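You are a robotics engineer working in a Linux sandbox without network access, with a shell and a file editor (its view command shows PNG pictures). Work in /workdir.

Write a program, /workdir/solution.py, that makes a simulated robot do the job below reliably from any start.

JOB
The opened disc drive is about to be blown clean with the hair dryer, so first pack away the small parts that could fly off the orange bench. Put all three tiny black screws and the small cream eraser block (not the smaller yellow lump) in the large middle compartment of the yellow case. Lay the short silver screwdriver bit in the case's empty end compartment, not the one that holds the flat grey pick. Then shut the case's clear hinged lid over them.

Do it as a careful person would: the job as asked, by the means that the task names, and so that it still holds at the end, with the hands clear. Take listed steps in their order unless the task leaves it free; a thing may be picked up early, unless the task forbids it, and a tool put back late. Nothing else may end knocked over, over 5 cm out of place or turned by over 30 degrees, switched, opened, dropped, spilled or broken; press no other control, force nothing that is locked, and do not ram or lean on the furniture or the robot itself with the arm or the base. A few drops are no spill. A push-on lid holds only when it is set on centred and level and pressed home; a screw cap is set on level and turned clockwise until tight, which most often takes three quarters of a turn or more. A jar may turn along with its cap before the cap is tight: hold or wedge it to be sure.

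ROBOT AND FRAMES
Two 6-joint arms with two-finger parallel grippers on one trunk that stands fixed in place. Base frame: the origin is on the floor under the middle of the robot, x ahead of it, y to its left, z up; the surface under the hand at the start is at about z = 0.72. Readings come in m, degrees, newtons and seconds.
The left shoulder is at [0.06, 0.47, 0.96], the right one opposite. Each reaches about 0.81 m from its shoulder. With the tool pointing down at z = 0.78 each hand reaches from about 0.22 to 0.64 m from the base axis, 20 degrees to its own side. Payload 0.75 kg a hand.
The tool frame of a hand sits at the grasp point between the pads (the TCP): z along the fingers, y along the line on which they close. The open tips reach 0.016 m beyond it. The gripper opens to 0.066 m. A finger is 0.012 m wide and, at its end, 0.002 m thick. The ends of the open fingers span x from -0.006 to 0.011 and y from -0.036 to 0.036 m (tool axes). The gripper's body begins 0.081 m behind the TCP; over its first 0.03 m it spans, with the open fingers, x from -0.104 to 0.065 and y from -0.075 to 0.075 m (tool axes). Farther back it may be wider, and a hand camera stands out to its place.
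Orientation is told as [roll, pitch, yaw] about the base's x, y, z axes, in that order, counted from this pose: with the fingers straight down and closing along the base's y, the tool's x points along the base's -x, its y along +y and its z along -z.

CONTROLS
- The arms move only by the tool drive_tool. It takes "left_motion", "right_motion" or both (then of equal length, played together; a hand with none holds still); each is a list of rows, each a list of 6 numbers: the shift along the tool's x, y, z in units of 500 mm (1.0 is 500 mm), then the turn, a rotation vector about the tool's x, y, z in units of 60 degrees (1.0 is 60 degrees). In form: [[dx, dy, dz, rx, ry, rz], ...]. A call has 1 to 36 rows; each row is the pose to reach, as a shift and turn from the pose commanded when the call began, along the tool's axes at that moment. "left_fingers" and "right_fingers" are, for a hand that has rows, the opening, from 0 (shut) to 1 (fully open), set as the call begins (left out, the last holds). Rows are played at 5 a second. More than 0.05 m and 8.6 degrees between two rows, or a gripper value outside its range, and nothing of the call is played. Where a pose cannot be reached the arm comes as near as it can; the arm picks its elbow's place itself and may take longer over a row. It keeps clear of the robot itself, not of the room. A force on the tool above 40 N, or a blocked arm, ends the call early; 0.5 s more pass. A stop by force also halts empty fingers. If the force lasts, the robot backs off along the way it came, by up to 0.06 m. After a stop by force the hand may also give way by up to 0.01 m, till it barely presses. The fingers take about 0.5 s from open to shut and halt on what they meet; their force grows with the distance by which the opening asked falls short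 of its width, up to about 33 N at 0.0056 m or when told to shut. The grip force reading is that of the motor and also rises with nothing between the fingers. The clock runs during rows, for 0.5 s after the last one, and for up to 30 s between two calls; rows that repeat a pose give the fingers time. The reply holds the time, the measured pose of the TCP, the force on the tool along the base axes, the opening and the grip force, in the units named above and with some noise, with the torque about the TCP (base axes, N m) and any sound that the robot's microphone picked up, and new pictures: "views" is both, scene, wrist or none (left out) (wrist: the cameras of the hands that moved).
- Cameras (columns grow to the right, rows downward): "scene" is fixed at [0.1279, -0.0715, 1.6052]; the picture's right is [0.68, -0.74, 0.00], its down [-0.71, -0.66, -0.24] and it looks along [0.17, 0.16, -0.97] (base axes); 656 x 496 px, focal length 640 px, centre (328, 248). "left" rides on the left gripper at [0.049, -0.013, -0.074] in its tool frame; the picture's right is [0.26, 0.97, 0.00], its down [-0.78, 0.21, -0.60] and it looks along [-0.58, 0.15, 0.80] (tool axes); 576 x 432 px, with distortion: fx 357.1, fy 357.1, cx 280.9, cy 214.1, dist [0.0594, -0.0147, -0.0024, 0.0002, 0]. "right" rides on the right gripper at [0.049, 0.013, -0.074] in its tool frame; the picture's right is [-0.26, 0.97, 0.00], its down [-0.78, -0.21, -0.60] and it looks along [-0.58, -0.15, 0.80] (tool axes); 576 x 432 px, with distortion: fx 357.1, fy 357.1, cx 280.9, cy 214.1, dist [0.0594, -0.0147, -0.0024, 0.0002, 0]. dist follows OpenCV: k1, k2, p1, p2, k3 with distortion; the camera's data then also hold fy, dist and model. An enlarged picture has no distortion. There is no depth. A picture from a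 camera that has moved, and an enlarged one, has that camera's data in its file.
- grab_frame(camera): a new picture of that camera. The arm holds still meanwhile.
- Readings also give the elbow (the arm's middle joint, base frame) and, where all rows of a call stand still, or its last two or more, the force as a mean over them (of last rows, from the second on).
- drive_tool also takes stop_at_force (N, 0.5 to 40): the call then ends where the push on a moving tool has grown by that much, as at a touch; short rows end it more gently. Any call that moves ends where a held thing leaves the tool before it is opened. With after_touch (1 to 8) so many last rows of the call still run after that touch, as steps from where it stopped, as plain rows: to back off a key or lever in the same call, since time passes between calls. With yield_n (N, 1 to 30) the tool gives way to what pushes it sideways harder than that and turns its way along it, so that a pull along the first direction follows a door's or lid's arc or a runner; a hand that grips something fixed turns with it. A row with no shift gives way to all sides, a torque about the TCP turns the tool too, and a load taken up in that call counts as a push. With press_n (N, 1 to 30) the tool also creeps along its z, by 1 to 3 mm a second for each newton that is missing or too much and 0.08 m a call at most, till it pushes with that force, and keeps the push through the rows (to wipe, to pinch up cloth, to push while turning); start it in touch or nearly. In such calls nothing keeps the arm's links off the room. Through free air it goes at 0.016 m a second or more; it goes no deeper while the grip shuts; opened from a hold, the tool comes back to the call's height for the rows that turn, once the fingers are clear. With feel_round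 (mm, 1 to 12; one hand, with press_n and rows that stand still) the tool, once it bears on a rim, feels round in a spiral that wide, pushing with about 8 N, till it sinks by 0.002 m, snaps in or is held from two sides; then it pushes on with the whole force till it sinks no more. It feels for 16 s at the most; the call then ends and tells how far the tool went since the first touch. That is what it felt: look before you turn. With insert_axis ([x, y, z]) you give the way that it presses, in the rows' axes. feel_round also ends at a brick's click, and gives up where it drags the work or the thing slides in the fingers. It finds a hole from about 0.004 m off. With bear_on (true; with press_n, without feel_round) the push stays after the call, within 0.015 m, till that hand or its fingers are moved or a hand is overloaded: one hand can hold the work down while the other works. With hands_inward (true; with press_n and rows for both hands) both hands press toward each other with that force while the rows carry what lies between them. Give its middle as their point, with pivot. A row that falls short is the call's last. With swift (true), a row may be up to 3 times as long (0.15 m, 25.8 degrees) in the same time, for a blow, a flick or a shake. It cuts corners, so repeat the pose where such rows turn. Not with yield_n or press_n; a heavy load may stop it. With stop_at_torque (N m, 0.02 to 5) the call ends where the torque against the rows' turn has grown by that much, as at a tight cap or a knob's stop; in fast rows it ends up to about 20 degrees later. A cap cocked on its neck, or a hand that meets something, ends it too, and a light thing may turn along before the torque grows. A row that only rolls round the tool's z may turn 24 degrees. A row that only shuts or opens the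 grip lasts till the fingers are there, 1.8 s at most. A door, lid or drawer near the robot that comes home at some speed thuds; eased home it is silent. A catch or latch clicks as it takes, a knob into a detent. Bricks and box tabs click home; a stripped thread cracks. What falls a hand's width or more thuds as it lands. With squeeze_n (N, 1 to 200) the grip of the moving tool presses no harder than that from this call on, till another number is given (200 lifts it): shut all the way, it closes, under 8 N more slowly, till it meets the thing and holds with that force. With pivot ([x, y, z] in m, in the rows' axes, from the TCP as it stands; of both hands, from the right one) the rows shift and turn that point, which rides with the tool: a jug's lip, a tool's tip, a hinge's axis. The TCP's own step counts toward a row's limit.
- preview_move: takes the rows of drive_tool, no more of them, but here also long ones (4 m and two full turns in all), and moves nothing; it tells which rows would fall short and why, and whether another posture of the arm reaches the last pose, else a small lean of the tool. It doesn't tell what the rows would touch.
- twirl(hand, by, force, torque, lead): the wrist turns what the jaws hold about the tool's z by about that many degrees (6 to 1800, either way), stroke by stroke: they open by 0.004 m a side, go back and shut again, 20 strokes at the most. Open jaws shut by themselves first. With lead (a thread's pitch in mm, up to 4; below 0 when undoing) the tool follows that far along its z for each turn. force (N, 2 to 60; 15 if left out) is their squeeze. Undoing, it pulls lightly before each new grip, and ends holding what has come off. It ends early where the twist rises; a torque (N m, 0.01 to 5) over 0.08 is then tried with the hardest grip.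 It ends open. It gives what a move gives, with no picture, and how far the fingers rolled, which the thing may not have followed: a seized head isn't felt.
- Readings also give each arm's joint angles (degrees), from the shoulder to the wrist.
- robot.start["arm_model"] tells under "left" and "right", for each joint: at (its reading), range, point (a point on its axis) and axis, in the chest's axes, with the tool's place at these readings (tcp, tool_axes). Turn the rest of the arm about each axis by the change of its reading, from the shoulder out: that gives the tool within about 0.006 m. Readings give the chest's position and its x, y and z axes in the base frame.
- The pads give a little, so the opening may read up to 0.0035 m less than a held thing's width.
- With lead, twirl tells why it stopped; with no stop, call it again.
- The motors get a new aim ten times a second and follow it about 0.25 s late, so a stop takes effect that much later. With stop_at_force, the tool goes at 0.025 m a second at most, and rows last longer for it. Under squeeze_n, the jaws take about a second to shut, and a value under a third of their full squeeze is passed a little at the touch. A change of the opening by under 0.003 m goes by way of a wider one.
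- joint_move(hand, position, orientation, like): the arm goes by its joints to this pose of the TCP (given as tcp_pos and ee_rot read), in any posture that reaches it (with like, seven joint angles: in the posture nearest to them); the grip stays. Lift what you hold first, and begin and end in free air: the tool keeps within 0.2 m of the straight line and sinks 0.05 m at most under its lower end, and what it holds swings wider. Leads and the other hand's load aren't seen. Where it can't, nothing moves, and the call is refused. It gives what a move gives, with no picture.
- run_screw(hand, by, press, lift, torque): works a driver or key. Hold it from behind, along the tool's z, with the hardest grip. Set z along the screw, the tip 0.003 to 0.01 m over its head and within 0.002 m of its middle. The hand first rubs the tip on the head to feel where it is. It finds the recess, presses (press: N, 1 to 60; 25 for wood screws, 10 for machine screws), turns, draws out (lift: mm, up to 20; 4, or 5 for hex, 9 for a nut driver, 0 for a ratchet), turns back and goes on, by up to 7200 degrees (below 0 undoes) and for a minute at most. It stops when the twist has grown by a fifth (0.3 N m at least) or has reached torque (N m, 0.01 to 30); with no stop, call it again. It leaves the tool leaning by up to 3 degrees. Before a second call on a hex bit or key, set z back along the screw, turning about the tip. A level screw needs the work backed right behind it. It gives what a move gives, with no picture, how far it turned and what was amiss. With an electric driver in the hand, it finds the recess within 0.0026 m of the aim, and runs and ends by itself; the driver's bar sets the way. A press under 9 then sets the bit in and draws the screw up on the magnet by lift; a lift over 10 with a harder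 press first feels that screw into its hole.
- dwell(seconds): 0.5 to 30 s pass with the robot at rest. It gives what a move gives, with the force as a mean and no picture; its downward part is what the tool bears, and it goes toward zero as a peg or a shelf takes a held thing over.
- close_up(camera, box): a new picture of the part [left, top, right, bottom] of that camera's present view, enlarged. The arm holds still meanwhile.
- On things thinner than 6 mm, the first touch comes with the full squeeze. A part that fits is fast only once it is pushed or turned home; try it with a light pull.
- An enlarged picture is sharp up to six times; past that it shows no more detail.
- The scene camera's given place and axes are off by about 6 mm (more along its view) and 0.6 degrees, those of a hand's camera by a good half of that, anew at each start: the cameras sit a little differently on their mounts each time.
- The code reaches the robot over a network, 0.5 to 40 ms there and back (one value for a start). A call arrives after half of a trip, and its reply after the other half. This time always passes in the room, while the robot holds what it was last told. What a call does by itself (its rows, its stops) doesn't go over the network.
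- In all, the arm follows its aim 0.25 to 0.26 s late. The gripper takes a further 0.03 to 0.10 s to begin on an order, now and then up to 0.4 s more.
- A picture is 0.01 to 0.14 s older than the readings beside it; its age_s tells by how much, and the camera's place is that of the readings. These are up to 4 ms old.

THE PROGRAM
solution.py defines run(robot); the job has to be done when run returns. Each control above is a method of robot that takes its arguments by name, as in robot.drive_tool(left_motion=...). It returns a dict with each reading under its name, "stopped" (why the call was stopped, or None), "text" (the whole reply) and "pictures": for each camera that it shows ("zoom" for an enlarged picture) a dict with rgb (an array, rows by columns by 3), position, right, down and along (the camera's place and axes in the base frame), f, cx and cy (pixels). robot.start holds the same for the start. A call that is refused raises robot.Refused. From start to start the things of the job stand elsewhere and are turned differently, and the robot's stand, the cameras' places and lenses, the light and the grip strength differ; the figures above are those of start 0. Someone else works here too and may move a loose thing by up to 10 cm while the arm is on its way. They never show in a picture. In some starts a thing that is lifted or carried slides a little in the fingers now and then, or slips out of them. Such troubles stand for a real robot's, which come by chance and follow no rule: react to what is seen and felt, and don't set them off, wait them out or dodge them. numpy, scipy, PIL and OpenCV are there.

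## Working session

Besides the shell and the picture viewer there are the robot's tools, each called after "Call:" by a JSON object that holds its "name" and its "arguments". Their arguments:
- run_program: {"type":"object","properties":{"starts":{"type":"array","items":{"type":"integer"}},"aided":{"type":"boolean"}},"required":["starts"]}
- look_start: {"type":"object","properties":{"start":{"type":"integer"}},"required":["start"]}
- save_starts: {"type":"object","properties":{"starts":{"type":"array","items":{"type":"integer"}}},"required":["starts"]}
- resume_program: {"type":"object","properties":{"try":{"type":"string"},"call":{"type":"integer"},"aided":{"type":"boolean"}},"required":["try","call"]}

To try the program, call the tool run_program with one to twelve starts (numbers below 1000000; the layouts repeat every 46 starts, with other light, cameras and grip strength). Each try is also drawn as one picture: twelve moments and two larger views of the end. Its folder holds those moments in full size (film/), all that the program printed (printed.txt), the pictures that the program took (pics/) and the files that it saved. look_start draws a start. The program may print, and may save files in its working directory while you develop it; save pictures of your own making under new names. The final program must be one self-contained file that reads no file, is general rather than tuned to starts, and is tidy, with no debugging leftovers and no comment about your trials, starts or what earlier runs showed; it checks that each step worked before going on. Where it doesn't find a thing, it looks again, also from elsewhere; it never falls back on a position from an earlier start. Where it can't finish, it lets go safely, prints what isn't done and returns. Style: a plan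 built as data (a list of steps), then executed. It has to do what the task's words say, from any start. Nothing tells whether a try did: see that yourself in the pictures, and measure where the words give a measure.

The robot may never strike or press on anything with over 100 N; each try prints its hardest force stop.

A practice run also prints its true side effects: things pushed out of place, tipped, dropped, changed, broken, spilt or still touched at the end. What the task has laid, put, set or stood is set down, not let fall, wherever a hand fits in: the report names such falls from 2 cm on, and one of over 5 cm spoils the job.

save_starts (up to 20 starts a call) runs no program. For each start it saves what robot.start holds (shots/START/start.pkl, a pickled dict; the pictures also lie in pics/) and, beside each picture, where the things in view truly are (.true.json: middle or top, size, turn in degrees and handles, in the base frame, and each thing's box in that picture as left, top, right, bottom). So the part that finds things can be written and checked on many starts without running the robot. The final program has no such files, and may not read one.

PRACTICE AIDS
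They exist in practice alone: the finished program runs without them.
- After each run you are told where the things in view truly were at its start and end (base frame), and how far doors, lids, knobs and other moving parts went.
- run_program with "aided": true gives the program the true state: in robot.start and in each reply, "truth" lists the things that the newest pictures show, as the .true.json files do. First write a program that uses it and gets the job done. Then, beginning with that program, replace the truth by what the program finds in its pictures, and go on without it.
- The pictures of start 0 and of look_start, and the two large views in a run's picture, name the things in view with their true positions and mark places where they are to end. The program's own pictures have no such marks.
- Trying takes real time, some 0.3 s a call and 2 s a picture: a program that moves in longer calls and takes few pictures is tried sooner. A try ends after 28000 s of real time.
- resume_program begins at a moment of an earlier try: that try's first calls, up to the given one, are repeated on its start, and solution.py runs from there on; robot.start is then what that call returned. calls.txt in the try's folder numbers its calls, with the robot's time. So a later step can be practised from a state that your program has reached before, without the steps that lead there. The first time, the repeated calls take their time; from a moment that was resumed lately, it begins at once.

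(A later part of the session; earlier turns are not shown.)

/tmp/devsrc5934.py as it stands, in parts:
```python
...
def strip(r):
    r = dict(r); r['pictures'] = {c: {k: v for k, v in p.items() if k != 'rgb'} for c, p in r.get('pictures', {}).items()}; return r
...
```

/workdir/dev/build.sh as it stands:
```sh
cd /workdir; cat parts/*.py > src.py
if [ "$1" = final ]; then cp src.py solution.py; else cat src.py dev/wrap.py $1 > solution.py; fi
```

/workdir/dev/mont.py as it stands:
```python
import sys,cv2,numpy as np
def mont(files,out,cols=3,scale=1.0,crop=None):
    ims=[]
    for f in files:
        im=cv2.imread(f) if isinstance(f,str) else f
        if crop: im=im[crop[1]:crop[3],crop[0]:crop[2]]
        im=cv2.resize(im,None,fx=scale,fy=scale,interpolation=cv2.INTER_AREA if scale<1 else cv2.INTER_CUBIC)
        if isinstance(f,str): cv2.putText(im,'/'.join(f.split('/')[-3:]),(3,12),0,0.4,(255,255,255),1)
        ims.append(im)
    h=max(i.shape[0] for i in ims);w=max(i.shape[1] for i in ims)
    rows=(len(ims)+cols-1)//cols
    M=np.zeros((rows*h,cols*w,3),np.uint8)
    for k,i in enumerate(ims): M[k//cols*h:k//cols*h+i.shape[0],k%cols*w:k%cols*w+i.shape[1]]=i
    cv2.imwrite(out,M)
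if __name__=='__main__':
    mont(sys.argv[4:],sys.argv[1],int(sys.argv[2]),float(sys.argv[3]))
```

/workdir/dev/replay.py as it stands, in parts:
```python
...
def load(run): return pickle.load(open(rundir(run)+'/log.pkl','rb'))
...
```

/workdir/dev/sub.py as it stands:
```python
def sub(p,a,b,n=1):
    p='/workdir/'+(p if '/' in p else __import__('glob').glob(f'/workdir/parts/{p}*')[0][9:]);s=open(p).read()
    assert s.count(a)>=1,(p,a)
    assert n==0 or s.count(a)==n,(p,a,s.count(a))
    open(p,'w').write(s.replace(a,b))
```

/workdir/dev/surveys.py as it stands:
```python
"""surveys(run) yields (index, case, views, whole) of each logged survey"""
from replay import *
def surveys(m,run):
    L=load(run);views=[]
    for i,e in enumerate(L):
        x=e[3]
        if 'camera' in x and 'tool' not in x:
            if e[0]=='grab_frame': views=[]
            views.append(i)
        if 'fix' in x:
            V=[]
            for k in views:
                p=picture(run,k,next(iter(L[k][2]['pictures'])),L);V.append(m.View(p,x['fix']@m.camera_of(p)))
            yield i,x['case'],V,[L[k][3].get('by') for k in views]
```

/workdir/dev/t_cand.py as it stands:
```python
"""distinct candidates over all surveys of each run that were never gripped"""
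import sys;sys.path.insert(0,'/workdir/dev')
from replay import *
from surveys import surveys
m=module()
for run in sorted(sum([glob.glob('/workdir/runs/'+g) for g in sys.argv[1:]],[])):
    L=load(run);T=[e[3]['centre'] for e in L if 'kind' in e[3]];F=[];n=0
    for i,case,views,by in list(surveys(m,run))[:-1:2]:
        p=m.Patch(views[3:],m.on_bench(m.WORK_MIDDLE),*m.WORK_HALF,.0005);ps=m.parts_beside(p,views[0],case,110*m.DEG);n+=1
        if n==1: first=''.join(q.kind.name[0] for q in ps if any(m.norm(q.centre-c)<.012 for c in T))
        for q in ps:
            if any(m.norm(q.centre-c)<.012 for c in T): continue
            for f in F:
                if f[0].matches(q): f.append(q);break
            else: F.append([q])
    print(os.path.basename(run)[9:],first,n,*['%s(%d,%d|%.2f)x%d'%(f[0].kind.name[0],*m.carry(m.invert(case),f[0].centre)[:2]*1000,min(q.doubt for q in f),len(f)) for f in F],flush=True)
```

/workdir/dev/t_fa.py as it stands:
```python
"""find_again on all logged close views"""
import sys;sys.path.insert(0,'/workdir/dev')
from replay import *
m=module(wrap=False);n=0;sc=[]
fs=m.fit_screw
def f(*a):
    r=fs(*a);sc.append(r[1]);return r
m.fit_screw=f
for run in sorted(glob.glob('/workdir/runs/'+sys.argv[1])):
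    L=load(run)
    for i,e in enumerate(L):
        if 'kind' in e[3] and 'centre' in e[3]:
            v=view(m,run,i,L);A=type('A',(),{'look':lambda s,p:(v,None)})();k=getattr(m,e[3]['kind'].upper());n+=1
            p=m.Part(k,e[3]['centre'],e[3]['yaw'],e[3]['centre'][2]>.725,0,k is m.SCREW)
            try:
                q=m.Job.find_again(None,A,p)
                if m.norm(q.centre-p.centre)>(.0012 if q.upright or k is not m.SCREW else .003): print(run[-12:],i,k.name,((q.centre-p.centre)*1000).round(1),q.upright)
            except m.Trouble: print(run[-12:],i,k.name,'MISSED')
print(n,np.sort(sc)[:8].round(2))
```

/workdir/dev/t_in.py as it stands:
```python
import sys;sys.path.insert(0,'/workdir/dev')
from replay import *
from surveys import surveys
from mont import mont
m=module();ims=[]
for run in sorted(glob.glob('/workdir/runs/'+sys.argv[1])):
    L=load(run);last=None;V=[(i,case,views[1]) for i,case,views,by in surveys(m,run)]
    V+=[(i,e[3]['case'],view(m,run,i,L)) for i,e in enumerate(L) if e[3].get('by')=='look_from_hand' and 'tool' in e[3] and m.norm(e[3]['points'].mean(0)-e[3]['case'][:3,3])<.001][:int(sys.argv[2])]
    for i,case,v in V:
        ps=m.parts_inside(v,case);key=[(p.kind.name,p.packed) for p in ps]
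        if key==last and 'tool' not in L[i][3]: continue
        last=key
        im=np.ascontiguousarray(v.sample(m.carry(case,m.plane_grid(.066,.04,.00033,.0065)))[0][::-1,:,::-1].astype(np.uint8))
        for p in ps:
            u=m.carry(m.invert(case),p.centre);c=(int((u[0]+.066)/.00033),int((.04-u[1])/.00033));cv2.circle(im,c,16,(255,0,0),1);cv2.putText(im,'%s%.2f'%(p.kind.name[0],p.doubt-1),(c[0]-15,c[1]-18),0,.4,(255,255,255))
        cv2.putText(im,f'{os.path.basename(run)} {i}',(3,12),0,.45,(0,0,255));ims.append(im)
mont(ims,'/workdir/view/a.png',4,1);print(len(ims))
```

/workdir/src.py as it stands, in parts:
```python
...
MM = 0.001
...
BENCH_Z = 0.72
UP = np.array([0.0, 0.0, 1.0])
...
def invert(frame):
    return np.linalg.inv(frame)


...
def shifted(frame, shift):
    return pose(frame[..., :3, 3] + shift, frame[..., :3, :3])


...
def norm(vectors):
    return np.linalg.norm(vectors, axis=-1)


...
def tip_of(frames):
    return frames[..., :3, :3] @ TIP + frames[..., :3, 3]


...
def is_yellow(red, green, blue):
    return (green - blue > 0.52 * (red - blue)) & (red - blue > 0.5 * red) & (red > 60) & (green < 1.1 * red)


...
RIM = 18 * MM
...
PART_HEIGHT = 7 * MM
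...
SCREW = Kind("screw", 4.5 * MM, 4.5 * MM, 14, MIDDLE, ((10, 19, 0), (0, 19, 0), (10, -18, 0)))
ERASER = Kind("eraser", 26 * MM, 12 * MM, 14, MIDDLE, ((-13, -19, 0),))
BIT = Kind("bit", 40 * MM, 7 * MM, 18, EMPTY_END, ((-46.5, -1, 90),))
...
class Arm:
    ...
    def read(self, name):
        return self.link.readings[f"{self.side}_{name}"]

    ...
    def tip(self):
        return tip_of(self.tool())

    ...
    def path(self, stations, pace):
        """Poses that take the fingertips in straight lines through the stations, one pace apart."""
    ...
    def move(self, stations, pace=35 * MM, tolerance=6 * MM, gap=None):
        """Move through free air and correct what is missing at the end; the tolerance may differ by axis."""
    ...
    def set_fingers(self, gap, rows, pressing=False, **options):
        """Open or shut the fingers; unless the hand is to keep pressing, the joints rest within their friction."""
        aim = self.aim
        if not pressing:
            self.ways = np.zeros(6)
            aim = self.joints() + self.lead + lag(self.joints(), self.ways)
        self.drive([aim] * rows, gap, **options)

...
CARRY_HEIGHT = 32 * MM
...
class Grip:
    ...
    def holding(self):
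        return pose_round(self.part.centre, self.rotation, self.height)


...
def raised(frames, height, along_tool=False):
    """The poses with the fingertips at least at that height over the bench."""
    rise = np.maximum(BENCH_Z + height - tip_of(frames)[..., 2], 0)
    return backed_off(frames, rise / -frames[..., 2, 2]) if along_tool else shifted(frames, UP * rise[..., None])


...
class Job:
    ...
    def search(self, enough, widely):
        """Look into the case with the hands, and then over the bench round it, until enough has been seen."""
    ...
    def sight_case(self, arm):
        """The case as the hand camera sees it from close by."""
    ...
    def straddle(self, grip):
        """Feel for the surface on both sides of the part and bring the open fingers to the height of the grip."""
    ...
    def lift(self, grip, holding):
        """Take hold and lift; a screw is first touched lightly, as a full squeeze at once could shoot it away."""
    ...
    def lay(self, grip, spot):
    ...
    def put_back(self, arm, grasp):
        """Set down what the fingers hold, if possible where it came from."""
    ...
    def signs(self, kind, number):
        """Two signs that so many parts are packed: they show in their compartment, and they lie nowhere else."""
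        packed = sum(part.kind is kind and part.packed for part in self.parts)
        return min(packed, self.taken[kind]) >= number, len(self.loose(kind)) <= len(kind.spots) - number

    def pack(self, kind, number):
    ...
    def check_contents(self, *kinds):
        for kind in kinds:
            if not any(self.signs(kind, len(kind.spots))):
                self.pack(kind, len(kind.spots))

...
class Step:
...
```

Call:
{"name": "run_program", "arguments": {"starts": [56,57,60,62,66,67], "aided": true}}

```text
start 56: the program ran to its end; ended at 1713 s after 1265 calls; force stops 2, the hardest at 40 N; side effects: screw was dropped, not set down; picture: runs/024_start56/film.png
truly, at the start (base frame, m): screw case middle well top [0.375, -0.072, 0.723], turned -90.0 degrees; laptop screw middle [0.443, -0.294, 0.723], turned 119.0 degrees; eraser middle [0.33, 0.101, 0.723], turned 90.0 degrees; driver bit middle [0.376, 0.114, 0.723], turned 50.0 degrees; screw case near well top [0.333, -0.072, 0.723], turned -90.0 degrees; clear case lid middle [0.38, -0.126, 0.774], turned to 110.0 degrees (shut 0.0, open 180.0); hair dryer cord middle [0.493, -0.253, 0.726]; screw case middle [0.38, -0.07, 0.729], turned -90.0 degrees; prying pick middle [0.424, -0.055, 0.724], turned -90.0 degrees; flat screwdriver middle [0.665, -0.221, 0.729], turned 11.0 degrees; mains tester middle [0.622, -0.211, 0.727], turned 5.0 degrees; rosin lump middle [0.592, -0.443, 0.744], turned -90.0 degrees; solder coil middle [0.621, -0.467, 0.746], turned -90.0 degrees; silver laptop lid middle [0.627, -0.461, 0.738], turned to -0.0 degrees (shut 0.0, open 130.0); tweezer arm middle [0.636, -0.464, 0.745], turned to -0.0 degrees (shut 0.0, open 3.0); test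 lead middle [0.507, 0.325, 0.73]
truly, at the end (base frame, m): screw case middle well top [0.375, -0.072, 0.723], turned -90.0 degrees; eraser middle [0.33, 0.101, 0.723], turned 90.0 degrees; driver bit middle [0.376, 0.114, 0.723], turned 50.0 degrees; screw case near well top [0.333, -0.072, 0.723], turned -90.0 degrees; clear case lid middle [0.38, -0.126, 0.774], turned to 110.0 degrees (shut 0.0, open 180.0); network plug middle [0.503, 0.356, 0.724], turned -137.0 degrees; test lead middle [0.507, 0.325, 0.73]; hair dryer cord middle [0.493, -0.253, 0.726]; red meter plug middle [0.551, 0.316, 0.758], turned -102.0 degrees; white network cable middle [0.548, 0.482, 0.736]; white usb lead middle [0.551, 0.479, 0.734]; range dial middle [0.587, 0.352, 0.756], turned to -0.0 degrees (shut 0.0, open 330.0); rosin lump middle [0.592, -0.443, 0.744], turned -90.0 degrees; charger cable middle [0.551, 0.529, 0.726]; test lead middle [0.607, 0.364, 0.748]; zero knob middle [0.604, 0.308, 0.755], turned to -0.0 degrees (shut -90.0, open 90.0)
truly, parts that move: clear case lid turns from 0 (shut) to 180 (open) degrees: 110 at the start, 110 to 110 on the way, 110 at the end; silver laptop lid turns from 0 (shut) to 130 (open) degrees: -0 at the start, -0 to -0 on the way, -0 at the end; tweezer arm turns from 0 (shut) to 3 (open) degrees: -0 at the start, -0 to -0 on the way, -0 at the end; zero knob turns from -90 (shut) to 90 (open) degrees: -0 at the start, -0 to -0 on the way, -0 at the end; range dial turns from 0 (shut) to 330 (open) degrees: -0 at the start, -0 to -0 on the way, -0 at the end; near memory clip turns from 0 (shut) to 4 (open) degrees: 0 at the start, 0 to 0 on the way, 0 at the end; black laptop lid turns from 0 (shut) to 125 (open) degrees: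 -0 at the start, -0 to -0 on the way, -0 at the end; far memory clip turns from 0 (shut) to 4 (open) degrees: 0 at the start, 0 to 0 on the way, 0 at the end

start 57: the program ran to its end; ended at 774 s after 589 calls; force stops 0; side effects: none; picture: runs/024_start57/film.png
truly, at the start (base frame, m): screw case middle well top [0.475, -0.072, 0.723], turned -90.0 degrees; eraser middle [0.43, 0.124, 0.723], turned 30.0 degrees; driver bit middle [0.45, 0.079, 0.723], turned 126.0 degrees; screw case near well top [0.433, -0.072, 0.723], turned -90.0 degrees; clear case lid middle [0.48, -0.126, 0.774], turned to 110.0 degrees (shut 0.0, open 180.0); screw case middle [0.48, -0.07, 0.729], turned -90.0 degrees; prying pick middle [0.524, -0.055, 0.724], turned -90.0 degrees; hair dryer cord middle [0.593, -0.253, 0.726]; mains tester middle [0.722, -0.211, 0.727], turned 5.0 degrees; flat screwdriver middle [0.765, -0.221, 0.729], turned 11.0 degrees; near memory clip middle [0.717, -0.038, 0.748], turned to 0.0 degrees (shut 0.0, open 4.0); test lead middle [0.607, 0.325, 0.73]; red meter plug middle [0.651, 0.316, 0.758], turned -102.0 degrees; network plug middle [0.603, 0.356, 0.724], turned -137.0 degrees
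truly, at the end (base frame, m): screw case middle well top [0.475, -0.072, 0.723], turned -90.0 degrees; eraser middle [0.43, 0.124, 0.723], turned 30.0 degrees; driver bit middle [0.45, 0.079, 0.723], turned 126.0 degrees; screw case near well top [0.433, -0.072, 0.723], turned -90.0 degrees; clear case lid middle [0.48, -0.126, 0.774], turned to 110.0 degrees (shut 0.0, open 180.0); floor fan vanes middle [0.283, -0.664, 0.99], turned to 0.0 degrees (shut 0.0, open 180.0); network plug middle [0.603, 0.356, 0.724], turned -137.0 degrees; test lead middle [0.607, 0.325, 0.73]; hair dryer cord middle [0.593, -0.253, 0.726]; red meter plug middle [0.651, 0.316, 0.758], turned -102.0 degrees; phone plug middle [0.62, 0.517, 0.726], turned 98.0 degrees
truly, parts that move: clear case lid turns from 0 (shut) to 180 (open) degrees: 110 at the start, 110 to 110 on the way, 110 at the end; near memory clip turns from 0 (shut) to 4 (open) degrees: 0 at the start, 0 to 0 on the way, 0 at the end; black laptop lid turns from 0 (shut) to 125 (open) degrees: -0 at the start, -0 to -0 on the way, -0 at the end; far memory clip turns from 0 (shut) to 4 (open) degrees: 0 at the start, 0 to 0 on the way, 0 at the end; laser sled slides from 0 (shut) to 16 (open) mm: 0 at the start, 0 to 0 on the way, 0 at the end; drive spindle turns from 0 (shut) to 360 (open) degrees: -0 at the start, -0 to -0 on the way, -0 at the end; silver laptop lid turns from 0 (shut) to 130 (open) degrees: -0 at the start, -0 to -0 on the way, -0 at the end; tweezer arm turns from 0 (shut) to 3 (open) degrees: -0 at the start, -0 to -0 on the way, -0 at the end

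start 60: the program ran to its end; ended at 2309 s after 1742 calls; force stops 0; side effects: none; picture: runs/024_start60/film.png
truly, at the start (base frame, m): laptop screw middle [0.421, 0.079, 0.723], turned 126.0 degrees; screw case middle well top [0.457, 0.003, 0.723], turned -45.0 degrees; eraser middle [0.333, 0.132, 0.723], turned 83.0 degrees; driver bit middle [0.251, 0.081, 0.723], turned -98.0 degrees; screw case near well top [0.428, -0.027, 0.723], turned -45.0 degrees; clear case lid middle [0.499, -0.032, 0.774], turned to 110.0 degrees (shut 0.0, open 180.0); prying pick middle [0.48, 0.049, 0.724], turned -45.0 degrees; test lead middle [0.27, 0.377, 0.73]; screw case middle [0.46, 0.007, 0.729], turned -45.0 degrees; laser sled middle [0.565, 0.333, 0.76], slid to 0.0 (shut 0.0, open 0.016); zero knob middle [0.351, 0.433, 0.755], turned to -0.0 degrees (shut -90.0, open 90.0); near memory clip middle [0.604, 0.198, 0.748], turned to 0.0 degrees (shut 0.0, open 4.0); drive spindle middle [0.602, 0.324, 0.76], turned to -0.0 degrees (shut 0.0, open 360.0); memory module middle [0.623, 0.227, 0.746], turned -40.0 degrees; disc tray middle [0.592, 0.339, 0.756], slid to 0.0 (shut 0.0, open 0.095); disc drive middle [0.603, 0.323, 0.758], turned -56.0 degrees
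truly, at the end (base frame, m): laptop screw middle [0.427, 0.056, 0.722], turned 135.0 degrees; screw case middle well top [0.457, 0.003, 0.723], turned -45.0 degrees; laptop screw middle [0.254, -0.014, 0.723], turned 179.0 degrees; eraser middle [0.333, 0.132, 0.723], turned 83.0 degrees; driver bit middle [0.251, 0.081, 0.723], turned -98.0 degrees; screw case near well top [0.428, -0.027, 0.723], turned -45.0 degrees; clear case lid middle [0.499, -0.032, 0.774], turned to 110.0 degrees (shut 0.0, open 180.0); screw case middle [0.46, 0.007, 0.729], turned -45.0 degrees; prying pick middle [0.48, 0.049, 0.724], turned -45.0 degrees; test lead middle [0.27, 0.377, 0.73]; near memory clip middle [0.604, 0.198, 0.748], turned to 0.0 degrees (shut 0.0, open 4.0); hair dryer cord middle [0.669, -0.042, 0.726]; black laptop lid middle [0.611, 0.23, 0.723], turned to -0.0 degrees (shut 0.0, open 125.0); opened laptop middle [0.612, 0.231, 0.74], turned -40.0 degrees; memory module middle [0.623, 0.227, 0.746], turned -40.0 degrees
truly, parts that move: clear case lid turns from 0 (shut) to 180 (open) degrees: 110 at the start, 110 to 110 on the way, 110 at the end; laser sled slides from 0 (shut) to 16 (open) mm: 0 at the start, 0 to 0 on the way, 0 at the end; zero knob turns from -90 (shut) to 90 (open) degrees: -0 at the start, -0 to -0 on the way, -0 at the end; near memory clip turns from 0 (shut) to 4 (open) degrees: 0 at the start, 0 to 0 on the way, 0 at the end; drive spindle turns from 0 (shut) to 360 (open) degrees: -0 at the start, -0 to -0 on the way, -0 at the end; disc tray slides from 0 (shut) to 95 (open) mm: 0 at the start, 0 to 0 on the way, 0 at the end; black laptop lid turns from 0 (shut) to 125 (open) degrees: -0 at the start, -0 to -0 on the way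, -0 at the end; far memory clip turns from 0 (shut) to 4 (open) degrees: 0 at the start, 0 to 0 on the way, 0 at the end

start 62: the program ran to its end; ended at 1178 s after 830 calls; force stops 2, the hardest at 40 N; side effects: none; picture: runs/024_start62/film.png
truly, at the start (base frame, m): screw case middle well top [0.492, -0.033, 0.723], turned -45.0 degrees; laptop screw middle [0.429, 0.122, 0.723], turned 10.0 degrees; laptop screw middle [0.441, -0.098, 0.723], turned -122.0 degrees; eraser middle [0.363, 0.14, 0.723], turned -157.0 degrees; driver bit middle [0.293, 0.023, 0.723], turned 74.0 degrees; screw case near well top [0.463, -0.062, 0.723], turned -45.0 degrees; clear case lid middle [0.535, -0.068, 0.774], turned to 110.0 degrees (shut 0.0, open 180.0); red meter plug middle [0.343, 0.366, 0.758], turned -57.0 degrees; test lead middle [0.306, 0.341, 0.73]; screw case middle [0.495, -0.028, 0.729], turned -45.0 degrees; zero knob middle [0.386, 0.398, 0.755], turned to -0.0 degrees (shut -90.0, open 90.0); range dial middle [0.343, 0.417, 0.756], turned to -0.0 degrees (shut 0.0, open 330.0); network plug middle [0.28, 0.36, 0.724], turned -92.0 degrees; prying pick middle [0.515, 0.013, 0.724], turned -45.0 degrees; black meter plug middle [0.298, 0.435, 0.758], turned -57.0 degrees; laser sled middle [0.601, 0.297, 0.76], slid to 0.0 (shut 0.0, open 0.016)
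truly, at the end (base frame, m): screw case middle well top [0.492, -0.033, 0.723], turned -45.0 degrees; laptop screw middle [0.425, 0.134, 0.723], turned -74.0 degrees; eraser middle [0.363, 0.14, 0.723], turned -157.0 degrees; driver bit middle [0.293, 0.023, 0.723], turned 74.0 degrees; screw case near well top [0.463, -0.062, 0.723], turned -45.0 degrees; clear case lid middle [0.535, -0.068, 0.774], turned to 110.0 degrees (shut 0.0, open 180.0); black meter plug middle [0.298, 0.435, 0.758], turned -57.0 degrees; red meter plug middle [0.343, 0.366, 0.758], turned -57.0 degrees; range dial middle [0.343, 0.417, 0.756], turned to -0.0 degrees (shut 0.0, open 330.0); test lead middle [0.349, 0.439, 0.748]; zero knob middle [0.386, 0.398, 0.755], turned to -0.0 degrees (shut -90.0, open 90.0); network plug middle [0.28, 0.36, 0.724], turned -92.0 degrees; test lead middle [0.306, 0.341, 0.73]; white network cable middle [0.223, 0.481, 0.736]; white usb lead middle [0.227, 0.481, 0.734]; multimeter middle [0.375, 0.435, 0.737], turned -57.0 degrees
truly, parts that move: clear case lid turns from 0 (shut) to 180 (open) degrees: 110 at the start, 110 to 110 on the way, 110 at the end; zero knob turns from -90 (shut) to 90 (open) degrees: -0 at the start, -0 to -0 on the way, -0 at the end; range dial turns from 0 (shut) to 330 (open) degrees: -0 at the start, -0 to -0 on the way, -0 at the end; laser sled slides from 0 (shut) to 16 (open) mm: 0 at the start, 0 to 0 on the way, 0 at the end; near memory clip turns from 0 (shut) to 4 (open) degrees: 0 at the start, 0 to 0 on the way, 0 at the end; black laptop lid turns from 0 (shut) to 125 (open) degrees: -0 at the start, -0 to -0 on the way, -0 at the end; far memory clip turns from 0 (shut) to 4 (open) degrees: 0 at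 the start, 0 to 0 on the way, 0 at the end; drive spindle turns from 0 (shut) to 360 (open) degrees: -0 at the start, -0 to -0 on the way, -0 at the end

start 66: the program ran to its end; ended at 2241 s after 1716 calls; force stops 0; side effects: none; picture: runs/024_start66/film.png
truly, at the start (base frame, m): screw case middle well top [0.457, 0.003, 0.723], turned -45.0 degrees; laptop screw middle [0.615, -0.121, 0.723], turned 80.0 degrees; eraser middle [0.39, 0.117, 0.723], turned 9.0 degrees; driver bit middle [0.301, 0.12, 0.723], turned -110.0 degrees; screw case near well top [0.428, -0.027, 0.723], turned -45.0 degrees; clear case lid middle [0.499, -0.032, 0.774], turned to 110.0 degrees (shut 0.0, open 180.0); laser sled middle [0.565, 0.333, 0.76], slid to 0.0 (shut 0.0, open 0.016); near memory clip middle [0.604, 0.198, 0.748], turned to 0.0 degrees (shut 0.0, open 4.0); drive spindle middle [0.602, 0.324, 0.76], turned to -0.0 degrees (shut 0.0, open 360.0); prying pick middle [0.48, 0.049, 0.724], turned -45.0 degrees; disc tray middle [0.592, 0.339, 0.756], slid to 0.0 (shut 0.0, open 0.095); zero knob middle [0.351, 0.433, 0.755], turned to -0.0 degrees (shut -90.0, open 90.0); disc drive middle [0.603, 0.323, 0.758], turned -56.0 degrees; memory module middle [0.623, 0.227, 0.746], turned -40.0 degrees; test lead middle [0.27, 0.377, 0.73]; opened laptop middle [0.612, 0.231, 0.74], turned -40.0 degrees
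truly, at the end (base frame, m): screw case middle well top [0.457, 0.003, 0.723], turned -45.0 degrees; laptop screw middle [0.348, -0.117, 0.723], turned -105.0 degrees; eraser middle [0.39, 0.117, 0.723], turned 9.0 degrees; driver bit middle [0.301, 0.12, 0.723], turned -110.0 degrees; clear case lid middle [0.499, -0.032, 0.774], turned to 110.0 degrees (shut 0.0, open 180.0); screw case middle [0.46, 0.007, 0.729], turned -45.0 degrees; prying pick middle [0.48, 0.049, 0.724], turned -45.0 degrees; range dial middle [0.307, 0.452, 0.756], turned to -0.0 degrees (shut 0.0, open 330.0); zero knob middle [0.351, 0.433, 0.755], turned to -0.0 degrees (shut -90.0, open 90.0); test lead middle [0.313, 0.475, 0.748]; test lead middle [0.27, 0.377, 0.73]; network plug middle [0.245, 0.395, 0.724], turned -92.0 degrees; multimeter middle [0.339, 0.471, 0.737], turned -57.0 degrees; white usb lead middle [0.192, 0.516, 0.734]; white network cable middle [0.187, 0.516, 0.736]; phone plug middle [0.282, 0.529, 0.723], turned -40.0 degrees
truly, parts that move: clear case lid turns from 0 (shut) to 180 (open) degrees: 110 at the start, 110 to 110 on the way, 110 at the end; laser sled slides from 0 (shut) to 16 (open) mm: 0 at the start, 0 to 0 on the way, 0 at the end; near memory clip turns from 0 (shut) to 4 (open) degrees: 0 at the start, 0 to 0 on the way, 0 at the end; drive spindle turns from 0 (shut) to 360 (open) degrees: -0 at the start, -0 to -0 on the way, -0 at the end; disc tray slides from 0 (shut) to 95 (open) mm: 0 at the start, 0 to 0 on the way, 0 at the end; zero knob turns from -90 (shut) to 90 (open) degrees: -0 at the start, -0 to -0 on the way, -0 at the end; range dial turns from 0 (shut) to 330 (open) degrees: -0 at the start, -0 to -0 on the way,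 -0 at the end; black laptop lid turns from 0 (shut) to 125 (open) degrees: -0 at the start, -0 to -0 on the way, -0 at the end

start 67: the program ran to its end; ended at 2277 s after 1726 calls; force stops 0; side effects: none; picture: runs/024_start67/film.png
truly, at the start (base frame, m): laptop screw middle [0.363, 0.139, 0.723], turned -160.0 degrees; screw case middle well top [0.457, 0.002, 0.723], turned -45.0 degrees; laptop screw middle [0.428, -0.209, 0.723], turned 29.0 degrees; eraser middle [0.305, 0.161, 0.723], turned -1.0 degrees; driver bit middle [0.284, -0.056, 0.723], turned 105.0 degrees; screw case near well top [0.428, -0.027, 0.723], turned -45.0 degrees; clear case lid middle [0.499, -0.033, 0.774], turned to 110.0 degrees (shut 0.0, open 180.0); prying pick middle [0.48, 0.048, 0.724], turned -45.0 degrees; screw case middle [0.46, 0.007, 0.729], turned -45.0 degrees; red meter plug middle [0.307, 0.401, 0.758], turned -57.0 degrees; test lead middle [0.27, 0.377, 0.73]; near memory clip middle [0.604, 0.198, 0.748], turned to 0.0 degrees (shut 0.0, open 4.0); zero knob middle [0.351, 0.433, 0.755], turned to -0.0 degrees (shut -90.0, open 90.0); network plug middle [0.245, 0.395, 0.724], turned -92.0 degrees; laser sled middle [0.565, 0.333, 0.76], slid to 0.0 (shut 0.0, open 0.016); range dial middle [0.307, 0.452, 0.756], turned to -0.0 degrees (shut 0.0, open 330.0)
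truly, at the end (base frame, m): laptop screw middle [0.386, 0.15, 0.723], turned -178.0 degrees; screw case middle well top [0.457, 0.002, 0.723], turned -45.0 degrees; laptop screw middle [0.396, -0.189, 0.722], turned -139.0 degrees; eraser middle [0.305, 0.161, 0.723], turned -1.0 degrees; driver bit middle [0.284, -0.056, 0.723], turned 105.0 degrees; screw case near well top [0.428, -0.027, 0.723], turned -45.0 degrees; clear case lid middle [0.499, -0.033, 0.774], turned to 110.0 degrees (shut 0.0, open 180.0); prying pick middle [0.48, 0.048, 0.724], turned -45.0 degrees; screw case middle [0.46, 0.007, 0.729], turned -45.0 degrees; near memory clip middle [0.604, 0.198, 0.748], turned to 0.0 degrees (shut 0.0, open 4.0); black laptop lid middle [0.611, 0.23, 0.723], turned to -0.0 degrees (shut 0.0, open 125.0); opened laptop middle [0.612, 0.231, 0.74], turned -40.0 degrees; memory module middle [0.623, 0.227, 0.746], turned -40.0 degrees; laser sled middle [0.565, 0.333, 0.76], slid to 0.0 (shut 0.0, open 0.016); test lead middle [0.27, 0.377, 0.73]; red meter plug middle [0.307, 0.401, 0.758], turned -57.0 degrees
truly, parts that move: clear case lid turns from 0 (shut) to 180 (open) degrees: 110 at the start, 110 to 110 on the way, 110 at the end; near memory clip turns from 0 (shut) to 4 (open) degrees: 0 at the start, 0 to 0 on the way, 0 at the end; zero knob turns from -90 (shut) to 90 (open) degrees: -0 at the start, -0 to -0 on the way, -0 at the end; laser sled slides from 0 (shut) to 16 (open) mm: 0 at the start, 0 to 0 on the way, 0 at the end; range dial turns from 0 (shut) to 330 (open) degrees: -0 at the start, -0 to -0 on the way, -0 at the end; black laptop lid turns from 0 (shut) to 125 (open) degrees: -0 at the start, -0 to -0 on the way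, -0 at the end; far memory clip turns from 0 (shut) to 4 (open) degrees: 0 at the start, 0 to 0 on the way, 0 at the end
```

```bash
cd /workdir && cat > dev/t_try.py <<'E'
import sys,re,glob,numpy as np
from collections import Counter
N=Counter();F=Counter();Z=[]
for run in sorted(glob.glob('/workdir/runs/'+sys.argv[1])):
    lines=open(run+'/dev.txt').read().split('\n');S=[]
    def scr(l): return [np.array([int(a),int(b)]) for a,b,d in re.findall(r' s\((-?\d+),(-?\d+)\|([\d.]+)\)',l) if float(d)<.33]
    for k,l in enumerate(lines):
        if ' survey ' in l: S=scr(l)
        if ' TRY ' in l:
            w=l.split();N[w[4]]+=1;res=eval(re.search(r'\[\(.*\)\]',l)[0]);Z.append((res[0][2],w[3]=='ok'))
            if w[3]=='FAIL':
                F[w[4]]+=1;c=np.array([float(v) for v in l.split('[')[-1].strip(']').split()]);d='?'
                for l2 in lines[k+1:]:
                    if ' seen ' in l2: d=round(np.hypot(*[float(v) for v in l2.split('[')[1].split(']')[0].split()]));break
                    if ' survey ' in l2:
                        others=sorted(S,key=lambda s:np.hypot(*(s-c)))[1:]
                        new=[s for s in scr(l2) if all(np.hypot(*(s-o))>4 for o in others)];d=min([round(np.hypot(*(s-c))) for s in new],default='lost');break
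                print(run[-2:],w[2],' '.join(w[4:7]),l[l.index('['):l.rindex('[')],'moved',d)
print({w:f'{F[w]}/{N[w]}' for w in N});Z=np.array(Z)
print([(a,int((1-Z[k,1]).sum()),int(k.sum())) for a in np.arange(-3,4,.5) if (k:=(Z[:,0]>=a)&(Z[:,0]<a+.5)).any()].__repr__().replace('np.float64',''))
E
python dev/t_try.py '024*'; grep -h TROUBLE runs/024*/dev.txt | cut -d' ' -f2- | cut -c1-70 | sort | uniq -c
```

```text
56 61 C 0 2 [-0.5 -0.2 -0.8] [(0.0, 1.6, 3.2)]  moved 5
56 146 B 0 5 [-0.7  0.8 -1.2] [(2.2, 0.0, 0.8), (0.0, 20.7, 0.7)]  moved 20
56 185 D 0 1 [ 0.3  1.9 -0.4] [(0.0, 0.1, 0.4)]  moved 9
56 198 E 0 0 [-0.3  0.   0.6] [(4.0, 0.1, -0.4), (0.0, 15.8, -0.2)]  moved 23
56 258 B 0 6 [-0.5 -0.8 -0.9] [(2.4, 0.1, 0.8), (0.0, 21.1, 3.1)]  moved 6
56 285 D 0 1 [-1.5 -2.3 -1.3] [(0.0, 8.0, 3.0)]  moved 3
56 547 E -5 0 [1.2 0.1 0.3] [(3.4, 0.1, -0.4), (0.0, 18.9, -0.5)]  moved 10
56 566 R -5 0 [ 1.8 -0.3  0.8] [(1.1, 0.0, -1.0), (0.0, 21.3, -0.8)]  moved 58
56 1220 B 0 7 [-0.2  0.7 -0.5] [(3.4, 0.1, 1.4), (0.0, 18.7, 1.5)]  moved 6
57 508 E 0 2 [-0.5  2.1 -1. ] [(4.1, 0.1, 3.8), (0.0, 18.9, 3.8)]  moved 4
57 567 B 0 6 [-0.2  1.6 -0.9] [(2.4, 0.1, 2.3), (0.0, 25.2, 4.1)]  moved 1
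60 293 E -10 7 [-0.1  1.  -0.9] [(3.2, 0.1, 0.6), (0.0, 25.0, 2.7)]  moved 5
60 1423 E -5 3 [-0.9 -0.7 -1.1] [(3.2, 0.1, 1.4), (0.4, 32.5, 3.6)]  moved 9
62 647 D -5 2 [-0.4 -0.8 -0.7] [(0.0, 24.3, 3.4)]  moved 1
62 794 E 5 3 [-0.2  0.  -1.2] [(2.7, 0.0, 1.6), (0.0, 24.7, 4.0)]  moved 18
66 536 C -5 0 [ 0.1 -0.1 -1.5] [(0.0, 4.6, 4.3)]  moved 1
66 1164 E -5 5 [-0.5 -1.  -1. ] [(3.1, 0.1, 1.1), (0.0, 25.4, 1.3)]  moved 106
66 1195 R -25 0 [-0.1 -0.5  0.8] [(2.1, 0.0, 5.4), (0.0, 25.9, 5.1)]  moved 4
66 1278 D -25 4 [-0.1 -1.1 -0.4] [(0.0, 25.9, 1.1)]  moved 8
67 314 C 0 2 [-0.1 -0.3 -0.7] [(0.0, 11.3, 3.2)]  moved 2
67 348 B 0 3 [ 0.4 -0.1  1.2] [(2.1, 0.1, -0.3), (0.0, 25.1, -0.3)]  moved 54
67 395 B 0 4 [-0.4 -1.3 -0.9] [(1.3, 0.1, 0.9), (0.0, 26.0, 1.3)]  moved 12
67 501 E 5 7 [0.  0.2 0.5] [(3.6, 0.1, 1.1), (0.0, 21.5, 4.8)]  moved 5
67 1056 B -15 6 [-1.3  0.2 -1. ] [(1.9, 0.0, 3.7), (0.0, 25.8, 3.5)]  moved 7
67 1130 R 0 0 [-0.   0.5  0.2] [(2.1, 0.1, -0.2), (0.0, 25.9, -0.2)]  moved 14
{'R': '3/235', 'B': '7/232', 'C': '3/230', 'D': '4/231', 'E': '8/229'}
[((-3.0), 0, 1), ((-2.0), 0, 10), ((-1.5), 0, 33), ((-1.0), 1, 107), ((-0.5), 4, 250), ((0.0), 1, 314), ((0.5), 4, 288), ((1.0), 5, 105), ((1.5), 1, 30), ((2.0), 1, 8), ((2.5), 0, 3), ((3.0), 4, 4), ((3.5), 2, 2)]
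      1 TROUBLE the left arm stopped: stopped in row 2 (left hand): the force 
      1 TROUBLE the left arm stopped: stopped in row 3 (left hand): the held t
      1 TROUBLE the right arm stopped: stopped in row 2 (right hand): the forc
      1 TROUBLE the right arm stopped: stopped in row 3 (right hand): the forc
      1 TROUBLE the right arm stopped: stopped in row 5 (right hand): the forc
      1 TROUBLE the right arm stopped: stopped in row 5 (right hand): the held
      8 TROUBLE the screw is not where it was seen
      2 TROUBLE the views of the screw do not agree
```

```bash
cd /workdir && python - <<'E'
import sys; sys.path.insert(0,'dev')
from sub import sub
sub('70','''        """Take hold and lift; a screw is first touched lightly, as a full squeeze at once could shoot it away."""
        arm, part = grip.arm, grip.part
        self.taken[part.kind] += 1
        if part.kind is SCREW:
            arm.set_fingers(1.4 * MM, 3, pressing=not part.upright, squeeze_n=200)
        arm.set_fingers(0, 6, pressing=True, squeeze_n=part.kind.squeeze)
''','''        arm, part = grip.arm, grip.part
        self.taken[part.kind] += 1
        arm.set_fingers(0, 6, pressing=not part.upright, squeeze_n=part.kind.squeeze)
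''')
E
bash dev/build.sh; cat > dev/t_shift.py <<'E'
"""case shift (case frame) in each step, with the height of release and the opening's extra time"""
import sys,re;sys.path.insert(0,'/workdir/dev')
from replay import *
for run in sorted(glob.glob('/workdir/runs/'+sys.argv[1])):
    out=[];prev=None;what='';L=load(run)
    for l in open(run+'/dev.txt'):
        w=l.split()
        if len(w)<3: continue
        if w[1]=='grip': what=w[2][0];rel=''
        if w[1]=='lid': what='L';rel=' '
        if w[1]=='glide' and not rel:
            i=int(w[0]);rel='z%d%s'%((L[i][3]['tip'][2]-.72)*1000,'!' if L[i+1][2]['clock']-L[i][2]['clock']>1.7 else '')
        if w[1]=='survey':
            a=l.split('[')[1].split(']');c=np.array([float(v) for v in a[0].split()]);y=np.radians(float(a[1].split()[0]))
            if prev is not None and what:
                d=np.array([[np.cos(y),np.sin(y)],[-np.sin(y),np.cos(y)]])@(c-prev);out.append(what+rel.strip()+('(%.0f,%.0f)'%tuple(d) if np.hypot(*d)>.7 else ''))
            prev=c;what=''
    print(os.path.basename(run)[9:],*out)
E
python dev/t_shift.py '023*'; python dev/dbg.py 023_start57:167:429:125:48 023_start60:77:246:63:30
```

```text
56 sz8! s s s sz9 sz9! e e e e e e
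57 s sz8! sz7 sz7! e ez17 bz17(-3,0) L
58 sz10! sz8 sz7 ez10 bz11(-2,0) L
59 sz9! sz9 sz8! ez11(-1,0) bz14(-1,0) L
60 sz7 s sz4 sz9 ez6!(-1,-0) bz12(-1,0) L
61 sz16! sz7! sz8 ez6(-3,-1) bz12 s L
62 sz10! sz12! s sz8 ez12(-3,-0) bz9!(-2,-0) L
63 sz8 sz7(0,2) sz12 ez9 bz8(-2,-0) L
64 sz6 sz10 sz6 ez5(-1,-3) bz11(-2,0) L(1,1)
65 sz7 sz9!(0,1) sz9! ez6 bz15(-1,-0) L
66 sz8 s sz9 sz8 ez10(-2,-0) bz16(-3,0) L
67 sz10 sz8 sz9! ez6(-2,-1) bz10!(-2,-1) L
023_start57:167:429:125:48 []
023_start60:77:246:63:30 [('screw', array([243.,  59.]), 0.41), ('bit', array([248.,  72.]), 0.02)]
```

View /workdir/view/a.png

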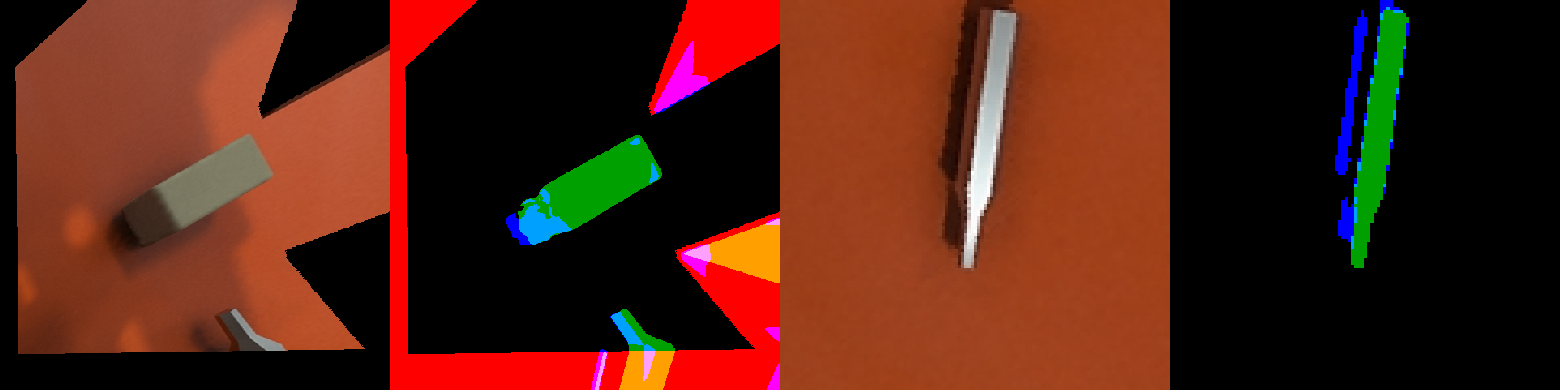

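```bash
cd /workdir && python - <<'E'
import sys; sys.path.insert(0,'dev')
from sub import sub
sub('30','''        self.yellow = is_yellow(self.red, green, blue)
''','''        self.yellow = is_yellow(self.red, green, blue)
        # A very slanting view draws the outlines of the parts out.
        sight = views[0].camera[:3, 3] - frame[:3, 3]
        self.smear = PART_HEIGHT * max(norm(sight[:2]) / sight[2] - 0.8, 0)
''')
sub('30','''                if 22 * MM < length < 35 * MM and 10 * MM < width < 22 * MM and fill > 0.7:
                    yield self.part(ERASER, cells, xy, yaw, abs(length / ERASER.length - 1))
                elif 25 * MM < length < 47 * MM and 2.5 * MM < width < 11 * MM and fill > 0.35:
''','''                if 22 * MM < length < 35 * MM + self.smear and 10 * MM < width < 22 * MM + self.smear and fill > 0.7:
                    yield self.part(ERASER, cells, xy, yaw, abs(length / ERASER.length - 1))
                if 25 * MM < length < 47 * MM + self.smear and 2.5 * MM < width < 10 * MM + self.smear and fill > 0.35:
''')
sub('30','((-13, -19, 0),)','((-12, -19, 0),)')
sub('30','((-46.5, -1, 90),)','((-45.7, -1, 90),)')
sub('70','''    def lay(self, grip, spot):
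        arm = grip.arm
''','''    def lay(self, grip, holding, spot):
        """Lay the part on its spot; what the bench was felt to be off in height is allowed for in the case too."""
        arm = grip.arm
''')
sub('70','''        release = self.sight_case(arm) @ invert(self.room.case) @ release
''','''        release = self.sight_case(arm) @ invert(self.room.case) @ holding @ invert(grip.holding()) @ release
''')
sub('70','arm.tip()[2] > BENCH_Z + RIM + 3 * MM:','arm.tip()[2] > max(tip_of(release)[2], BENCH_Z + RIM) + 3 * MM:')
sub('70','''        if norm((arm.tip() - tip_of(release))[:2]) > 6 * MM or arm.tip()[2] > max(tip_of(release)[2], BENCH_Z + RIM) + 3 * MM:
''','''        tip, goal = arm.tip(), tip_of(release)
        if norm((tip - goal)[:2]) > 6 * MM or tip[2] > max(goal[2], BENCH_Z + RIM) + 3 * MM:
''')
sub('70','self.lay(grip, spot)','self.lay(grip, holding, spot)')
sub('70','''    def check_contents(self, *kinds):
        for kind in kinds:
            if not any(self.signs(kind, len(kind.spots))):
                self.pack(kind, len(kind.spots))
''','''    def check_contents(self, kind):
        number = len(kind.spots)
        self.search(lambda: self.signs(kind, number)[0], widely=True)
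        if not any(self.signs(kind, number)):
            self.pack(kind, number)
''')
sub('70','''    Step("check that no part is left out", Job.check_contents, (SCREW, ERASER, BIT)),
''','''    Step("check that the screws are still in the case", Job.check_contents, (SCREW,), tries=12),
    Step("check that the eraser is still in the case", Job.check_contents, (ERASER,), tries=8),
    Step("check that the bit is still in the case", Job.check_contents, (BIT,), tries=8),
''')
E
bash dev/build.sh; awk 'length>120' src.py; python dev/t_fa.py '02[03]*' | tail | cut -c1-200; python dev/t_in.py '02[03]*' 0 >/dev/null; python dev/t_cand.py '023_start5[6-9]' '013*'; python dev/fake.py 1 3 41
```

```text
92 [0.64 0.74 0.74 0.79 0.8  0.81 0.83 0.84]
47 sss 5 b(-110,24|0.03)x5 e(71,192|0.20)x5
49 ss 3 s(-140,75|0.22)x3 b(-141,53|0.02)x3 e(-38,190|0.05)x3 s(51,-138|0.16)x2 s(-26,42|0.55)x2 s(188,-159|0.73)x1 s(197,-157|0.57)x1
87 ssse 5 b(-171,197|0.36)x5
56 sss 6 s(180,-142|0.36)x3 b(-31,-378|0.37)x5 e(-49,171|0.10)x4 b(-3,185|0.01)x6
57 sssbe 4 b(21,-376|0.15)x4
58 sssbe 3 b(-55,-379|0.32)x3
59 sssbe 3
   low -0.6 ['spy2', 'let_go', 'lay'] [11. 19.  2.]
   low -0.6 ['glide', 'lay', 'transfer'] [11. 19.  2.]
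   low -0.5 ['spy2', 'let_go', 'lay'] [-12. -21.  11.]
   low -0.5 ['glide', 'lay', 'transfer'] [-12. -21.  11.]
   low -1.4 ['spy2', 'let_go', 'lay'] [-46.  -1.   4.]
   low -1.4 ['glide', 'lay', 'transfer'] [-46.  -1.   4.]
1 [480. -70.] 0 [166, 700] sR-15,-5 z2 sR20,0 z2 eL30,10 z11 bR5,0 z4 free -1.4 t 10
   low -0.6 ['glide', 'lay', 'transfer'] [ 12. -19.   5.]
   low -0.6 ['spy2', 'let_go', 'lay'] [ 12. -19.   5.]
   low -0.6 ['glide', 'lay', 'transfer'] [ 12. -19.   5.]
   low -0.6 ['spy2', 'let_go', 'lay'] [-12. -19.   1.]
   low -0.7 ['glide', 'lay', 'transfer'] [-12. -19.   1.]
   low -1.4 ['spy2', 'let_go', 'lay'] [-46.  -1.   4.]
   low -1.4 ['glide', 'lay', 'transfer'] [-46.  -1.   4.]
3 [459.  78.] 45 [835, 181] sL0,0 z2 sR40,15 z5 eL5,5 z1 bL5,0 z4 free -1.4 t 10
   low -0.6 ['spy2', 'let_go', 'lay'] [12. 19.  7.]
   low -0.6 ['glide', 'lay', 'transfer'] [12. 19.  7.]
   low -0.8 ['spy2', 'let_go', 'lay'] [-46.  -3.  10.]
   low -0.8 ['glide', 'lay', 'transfer'] [-46.  -3.  10.]
41 [530.   8.] 45 [260, 212] sR0,0 z7 eR-20,-5 z4 bL-15,0 z10 free -0.8 t 7
```

```bash
cd /workdir && python - <<'E'
import sys; sys.path.insert(0,'dev')
from sub import sub
sub('60','''    """A way to hold a part: the angle from its length to the fingers' width, and the hand's lean."""
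''','''    """A way to hold a part: the angle from its length to the fingers' width, and the hand's lean.

    The surface is how much higher than expected the fingers have felt the bench.
    """
''')
sub('60','''    roll: float

''','''    roll: float
    surface: float = 0.0

''')
sub('60','self.rotation, self.height)','self.rotation, self.height + self.surface)')
sub('70','''        surface = arm.tip()[2] - tip_of(touching)[2]
        if surface > 6.5 * MM:''','''        grip.surface = arm.tip()[2] - tip_of(touching)[2]
        if grip.surface > 6.5 * MM:''')
sub('70','''        holding = shifted(grip.holding(), UP * surface)
        if grip.part.upright:
            arm.move([holding], 3 * MM, np.array([1.3, 1.3, 1.0]) * MM)
        return holding
''','''        if grip.part.upright:
            arm.move([grip.holding()], 3 * MM, np.array([1.3, 1.3, 1.0]) * MM)
''')
sub('70','def lift(self, grip, holding):','def lift(self, grip):')
sub('70','raised(holding, CARRY_HEIGHT, True)','raised(grip.holding(), CARRY_HEIGHT, True)')
sub('70','''    def lay(self, grip, holding, spot):
        """Lay the part on its spot; what the bench was felt to be off in height is allowed for in the case too."""
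''','''    def lay(self, grip, spot):
''')
sub('70','@ holding @ invert(grip.holding()) @ release','@ shifted(release, UP * max(grip.surface, 0))')
sub('70','''    def put_back(self, arm, grasp):
        """Set down what the fingers hold, if possible where it came from."""
''','''    def put_back(self, grip):
        """Set down what the fingers hold, if possible where it came from."""
        arm, grasp = grip.arm, grip.holding()
''')
sub('70','''        holding = self.straddle(grip)
        try:
            self.lift(grip, holding)
            self.lay(grip, holding, spot)
''','''        self.straddle(grip)
        try:
            self.lift(grip)
            self.lay(grip, spot)
''')
sub('70','self.put_back(grip.arm, holding)','self.put_back(grip)')
E
bash dev/build.sh; awk 'length>120' src.py; python dev/fake.py 1 3 41
```

```text
1 [480. -70.] 0 [166, 700] sR-15,-5 z8 sR20,0 z8 eL30,10 z17 bR5,0 z10 free 0.0 t 10
3 [459.  78.] 45 [835, 181] sL0,0 z8 sR40,15 z11 eL5,5 z7 bL5,0 z10 free 0.7 t 9
41 [530.   8.] 45 [260, 212] sR0,0 z12 eR-20,-5 z10 bL-15,0 z16 free 1.3 t 7
```

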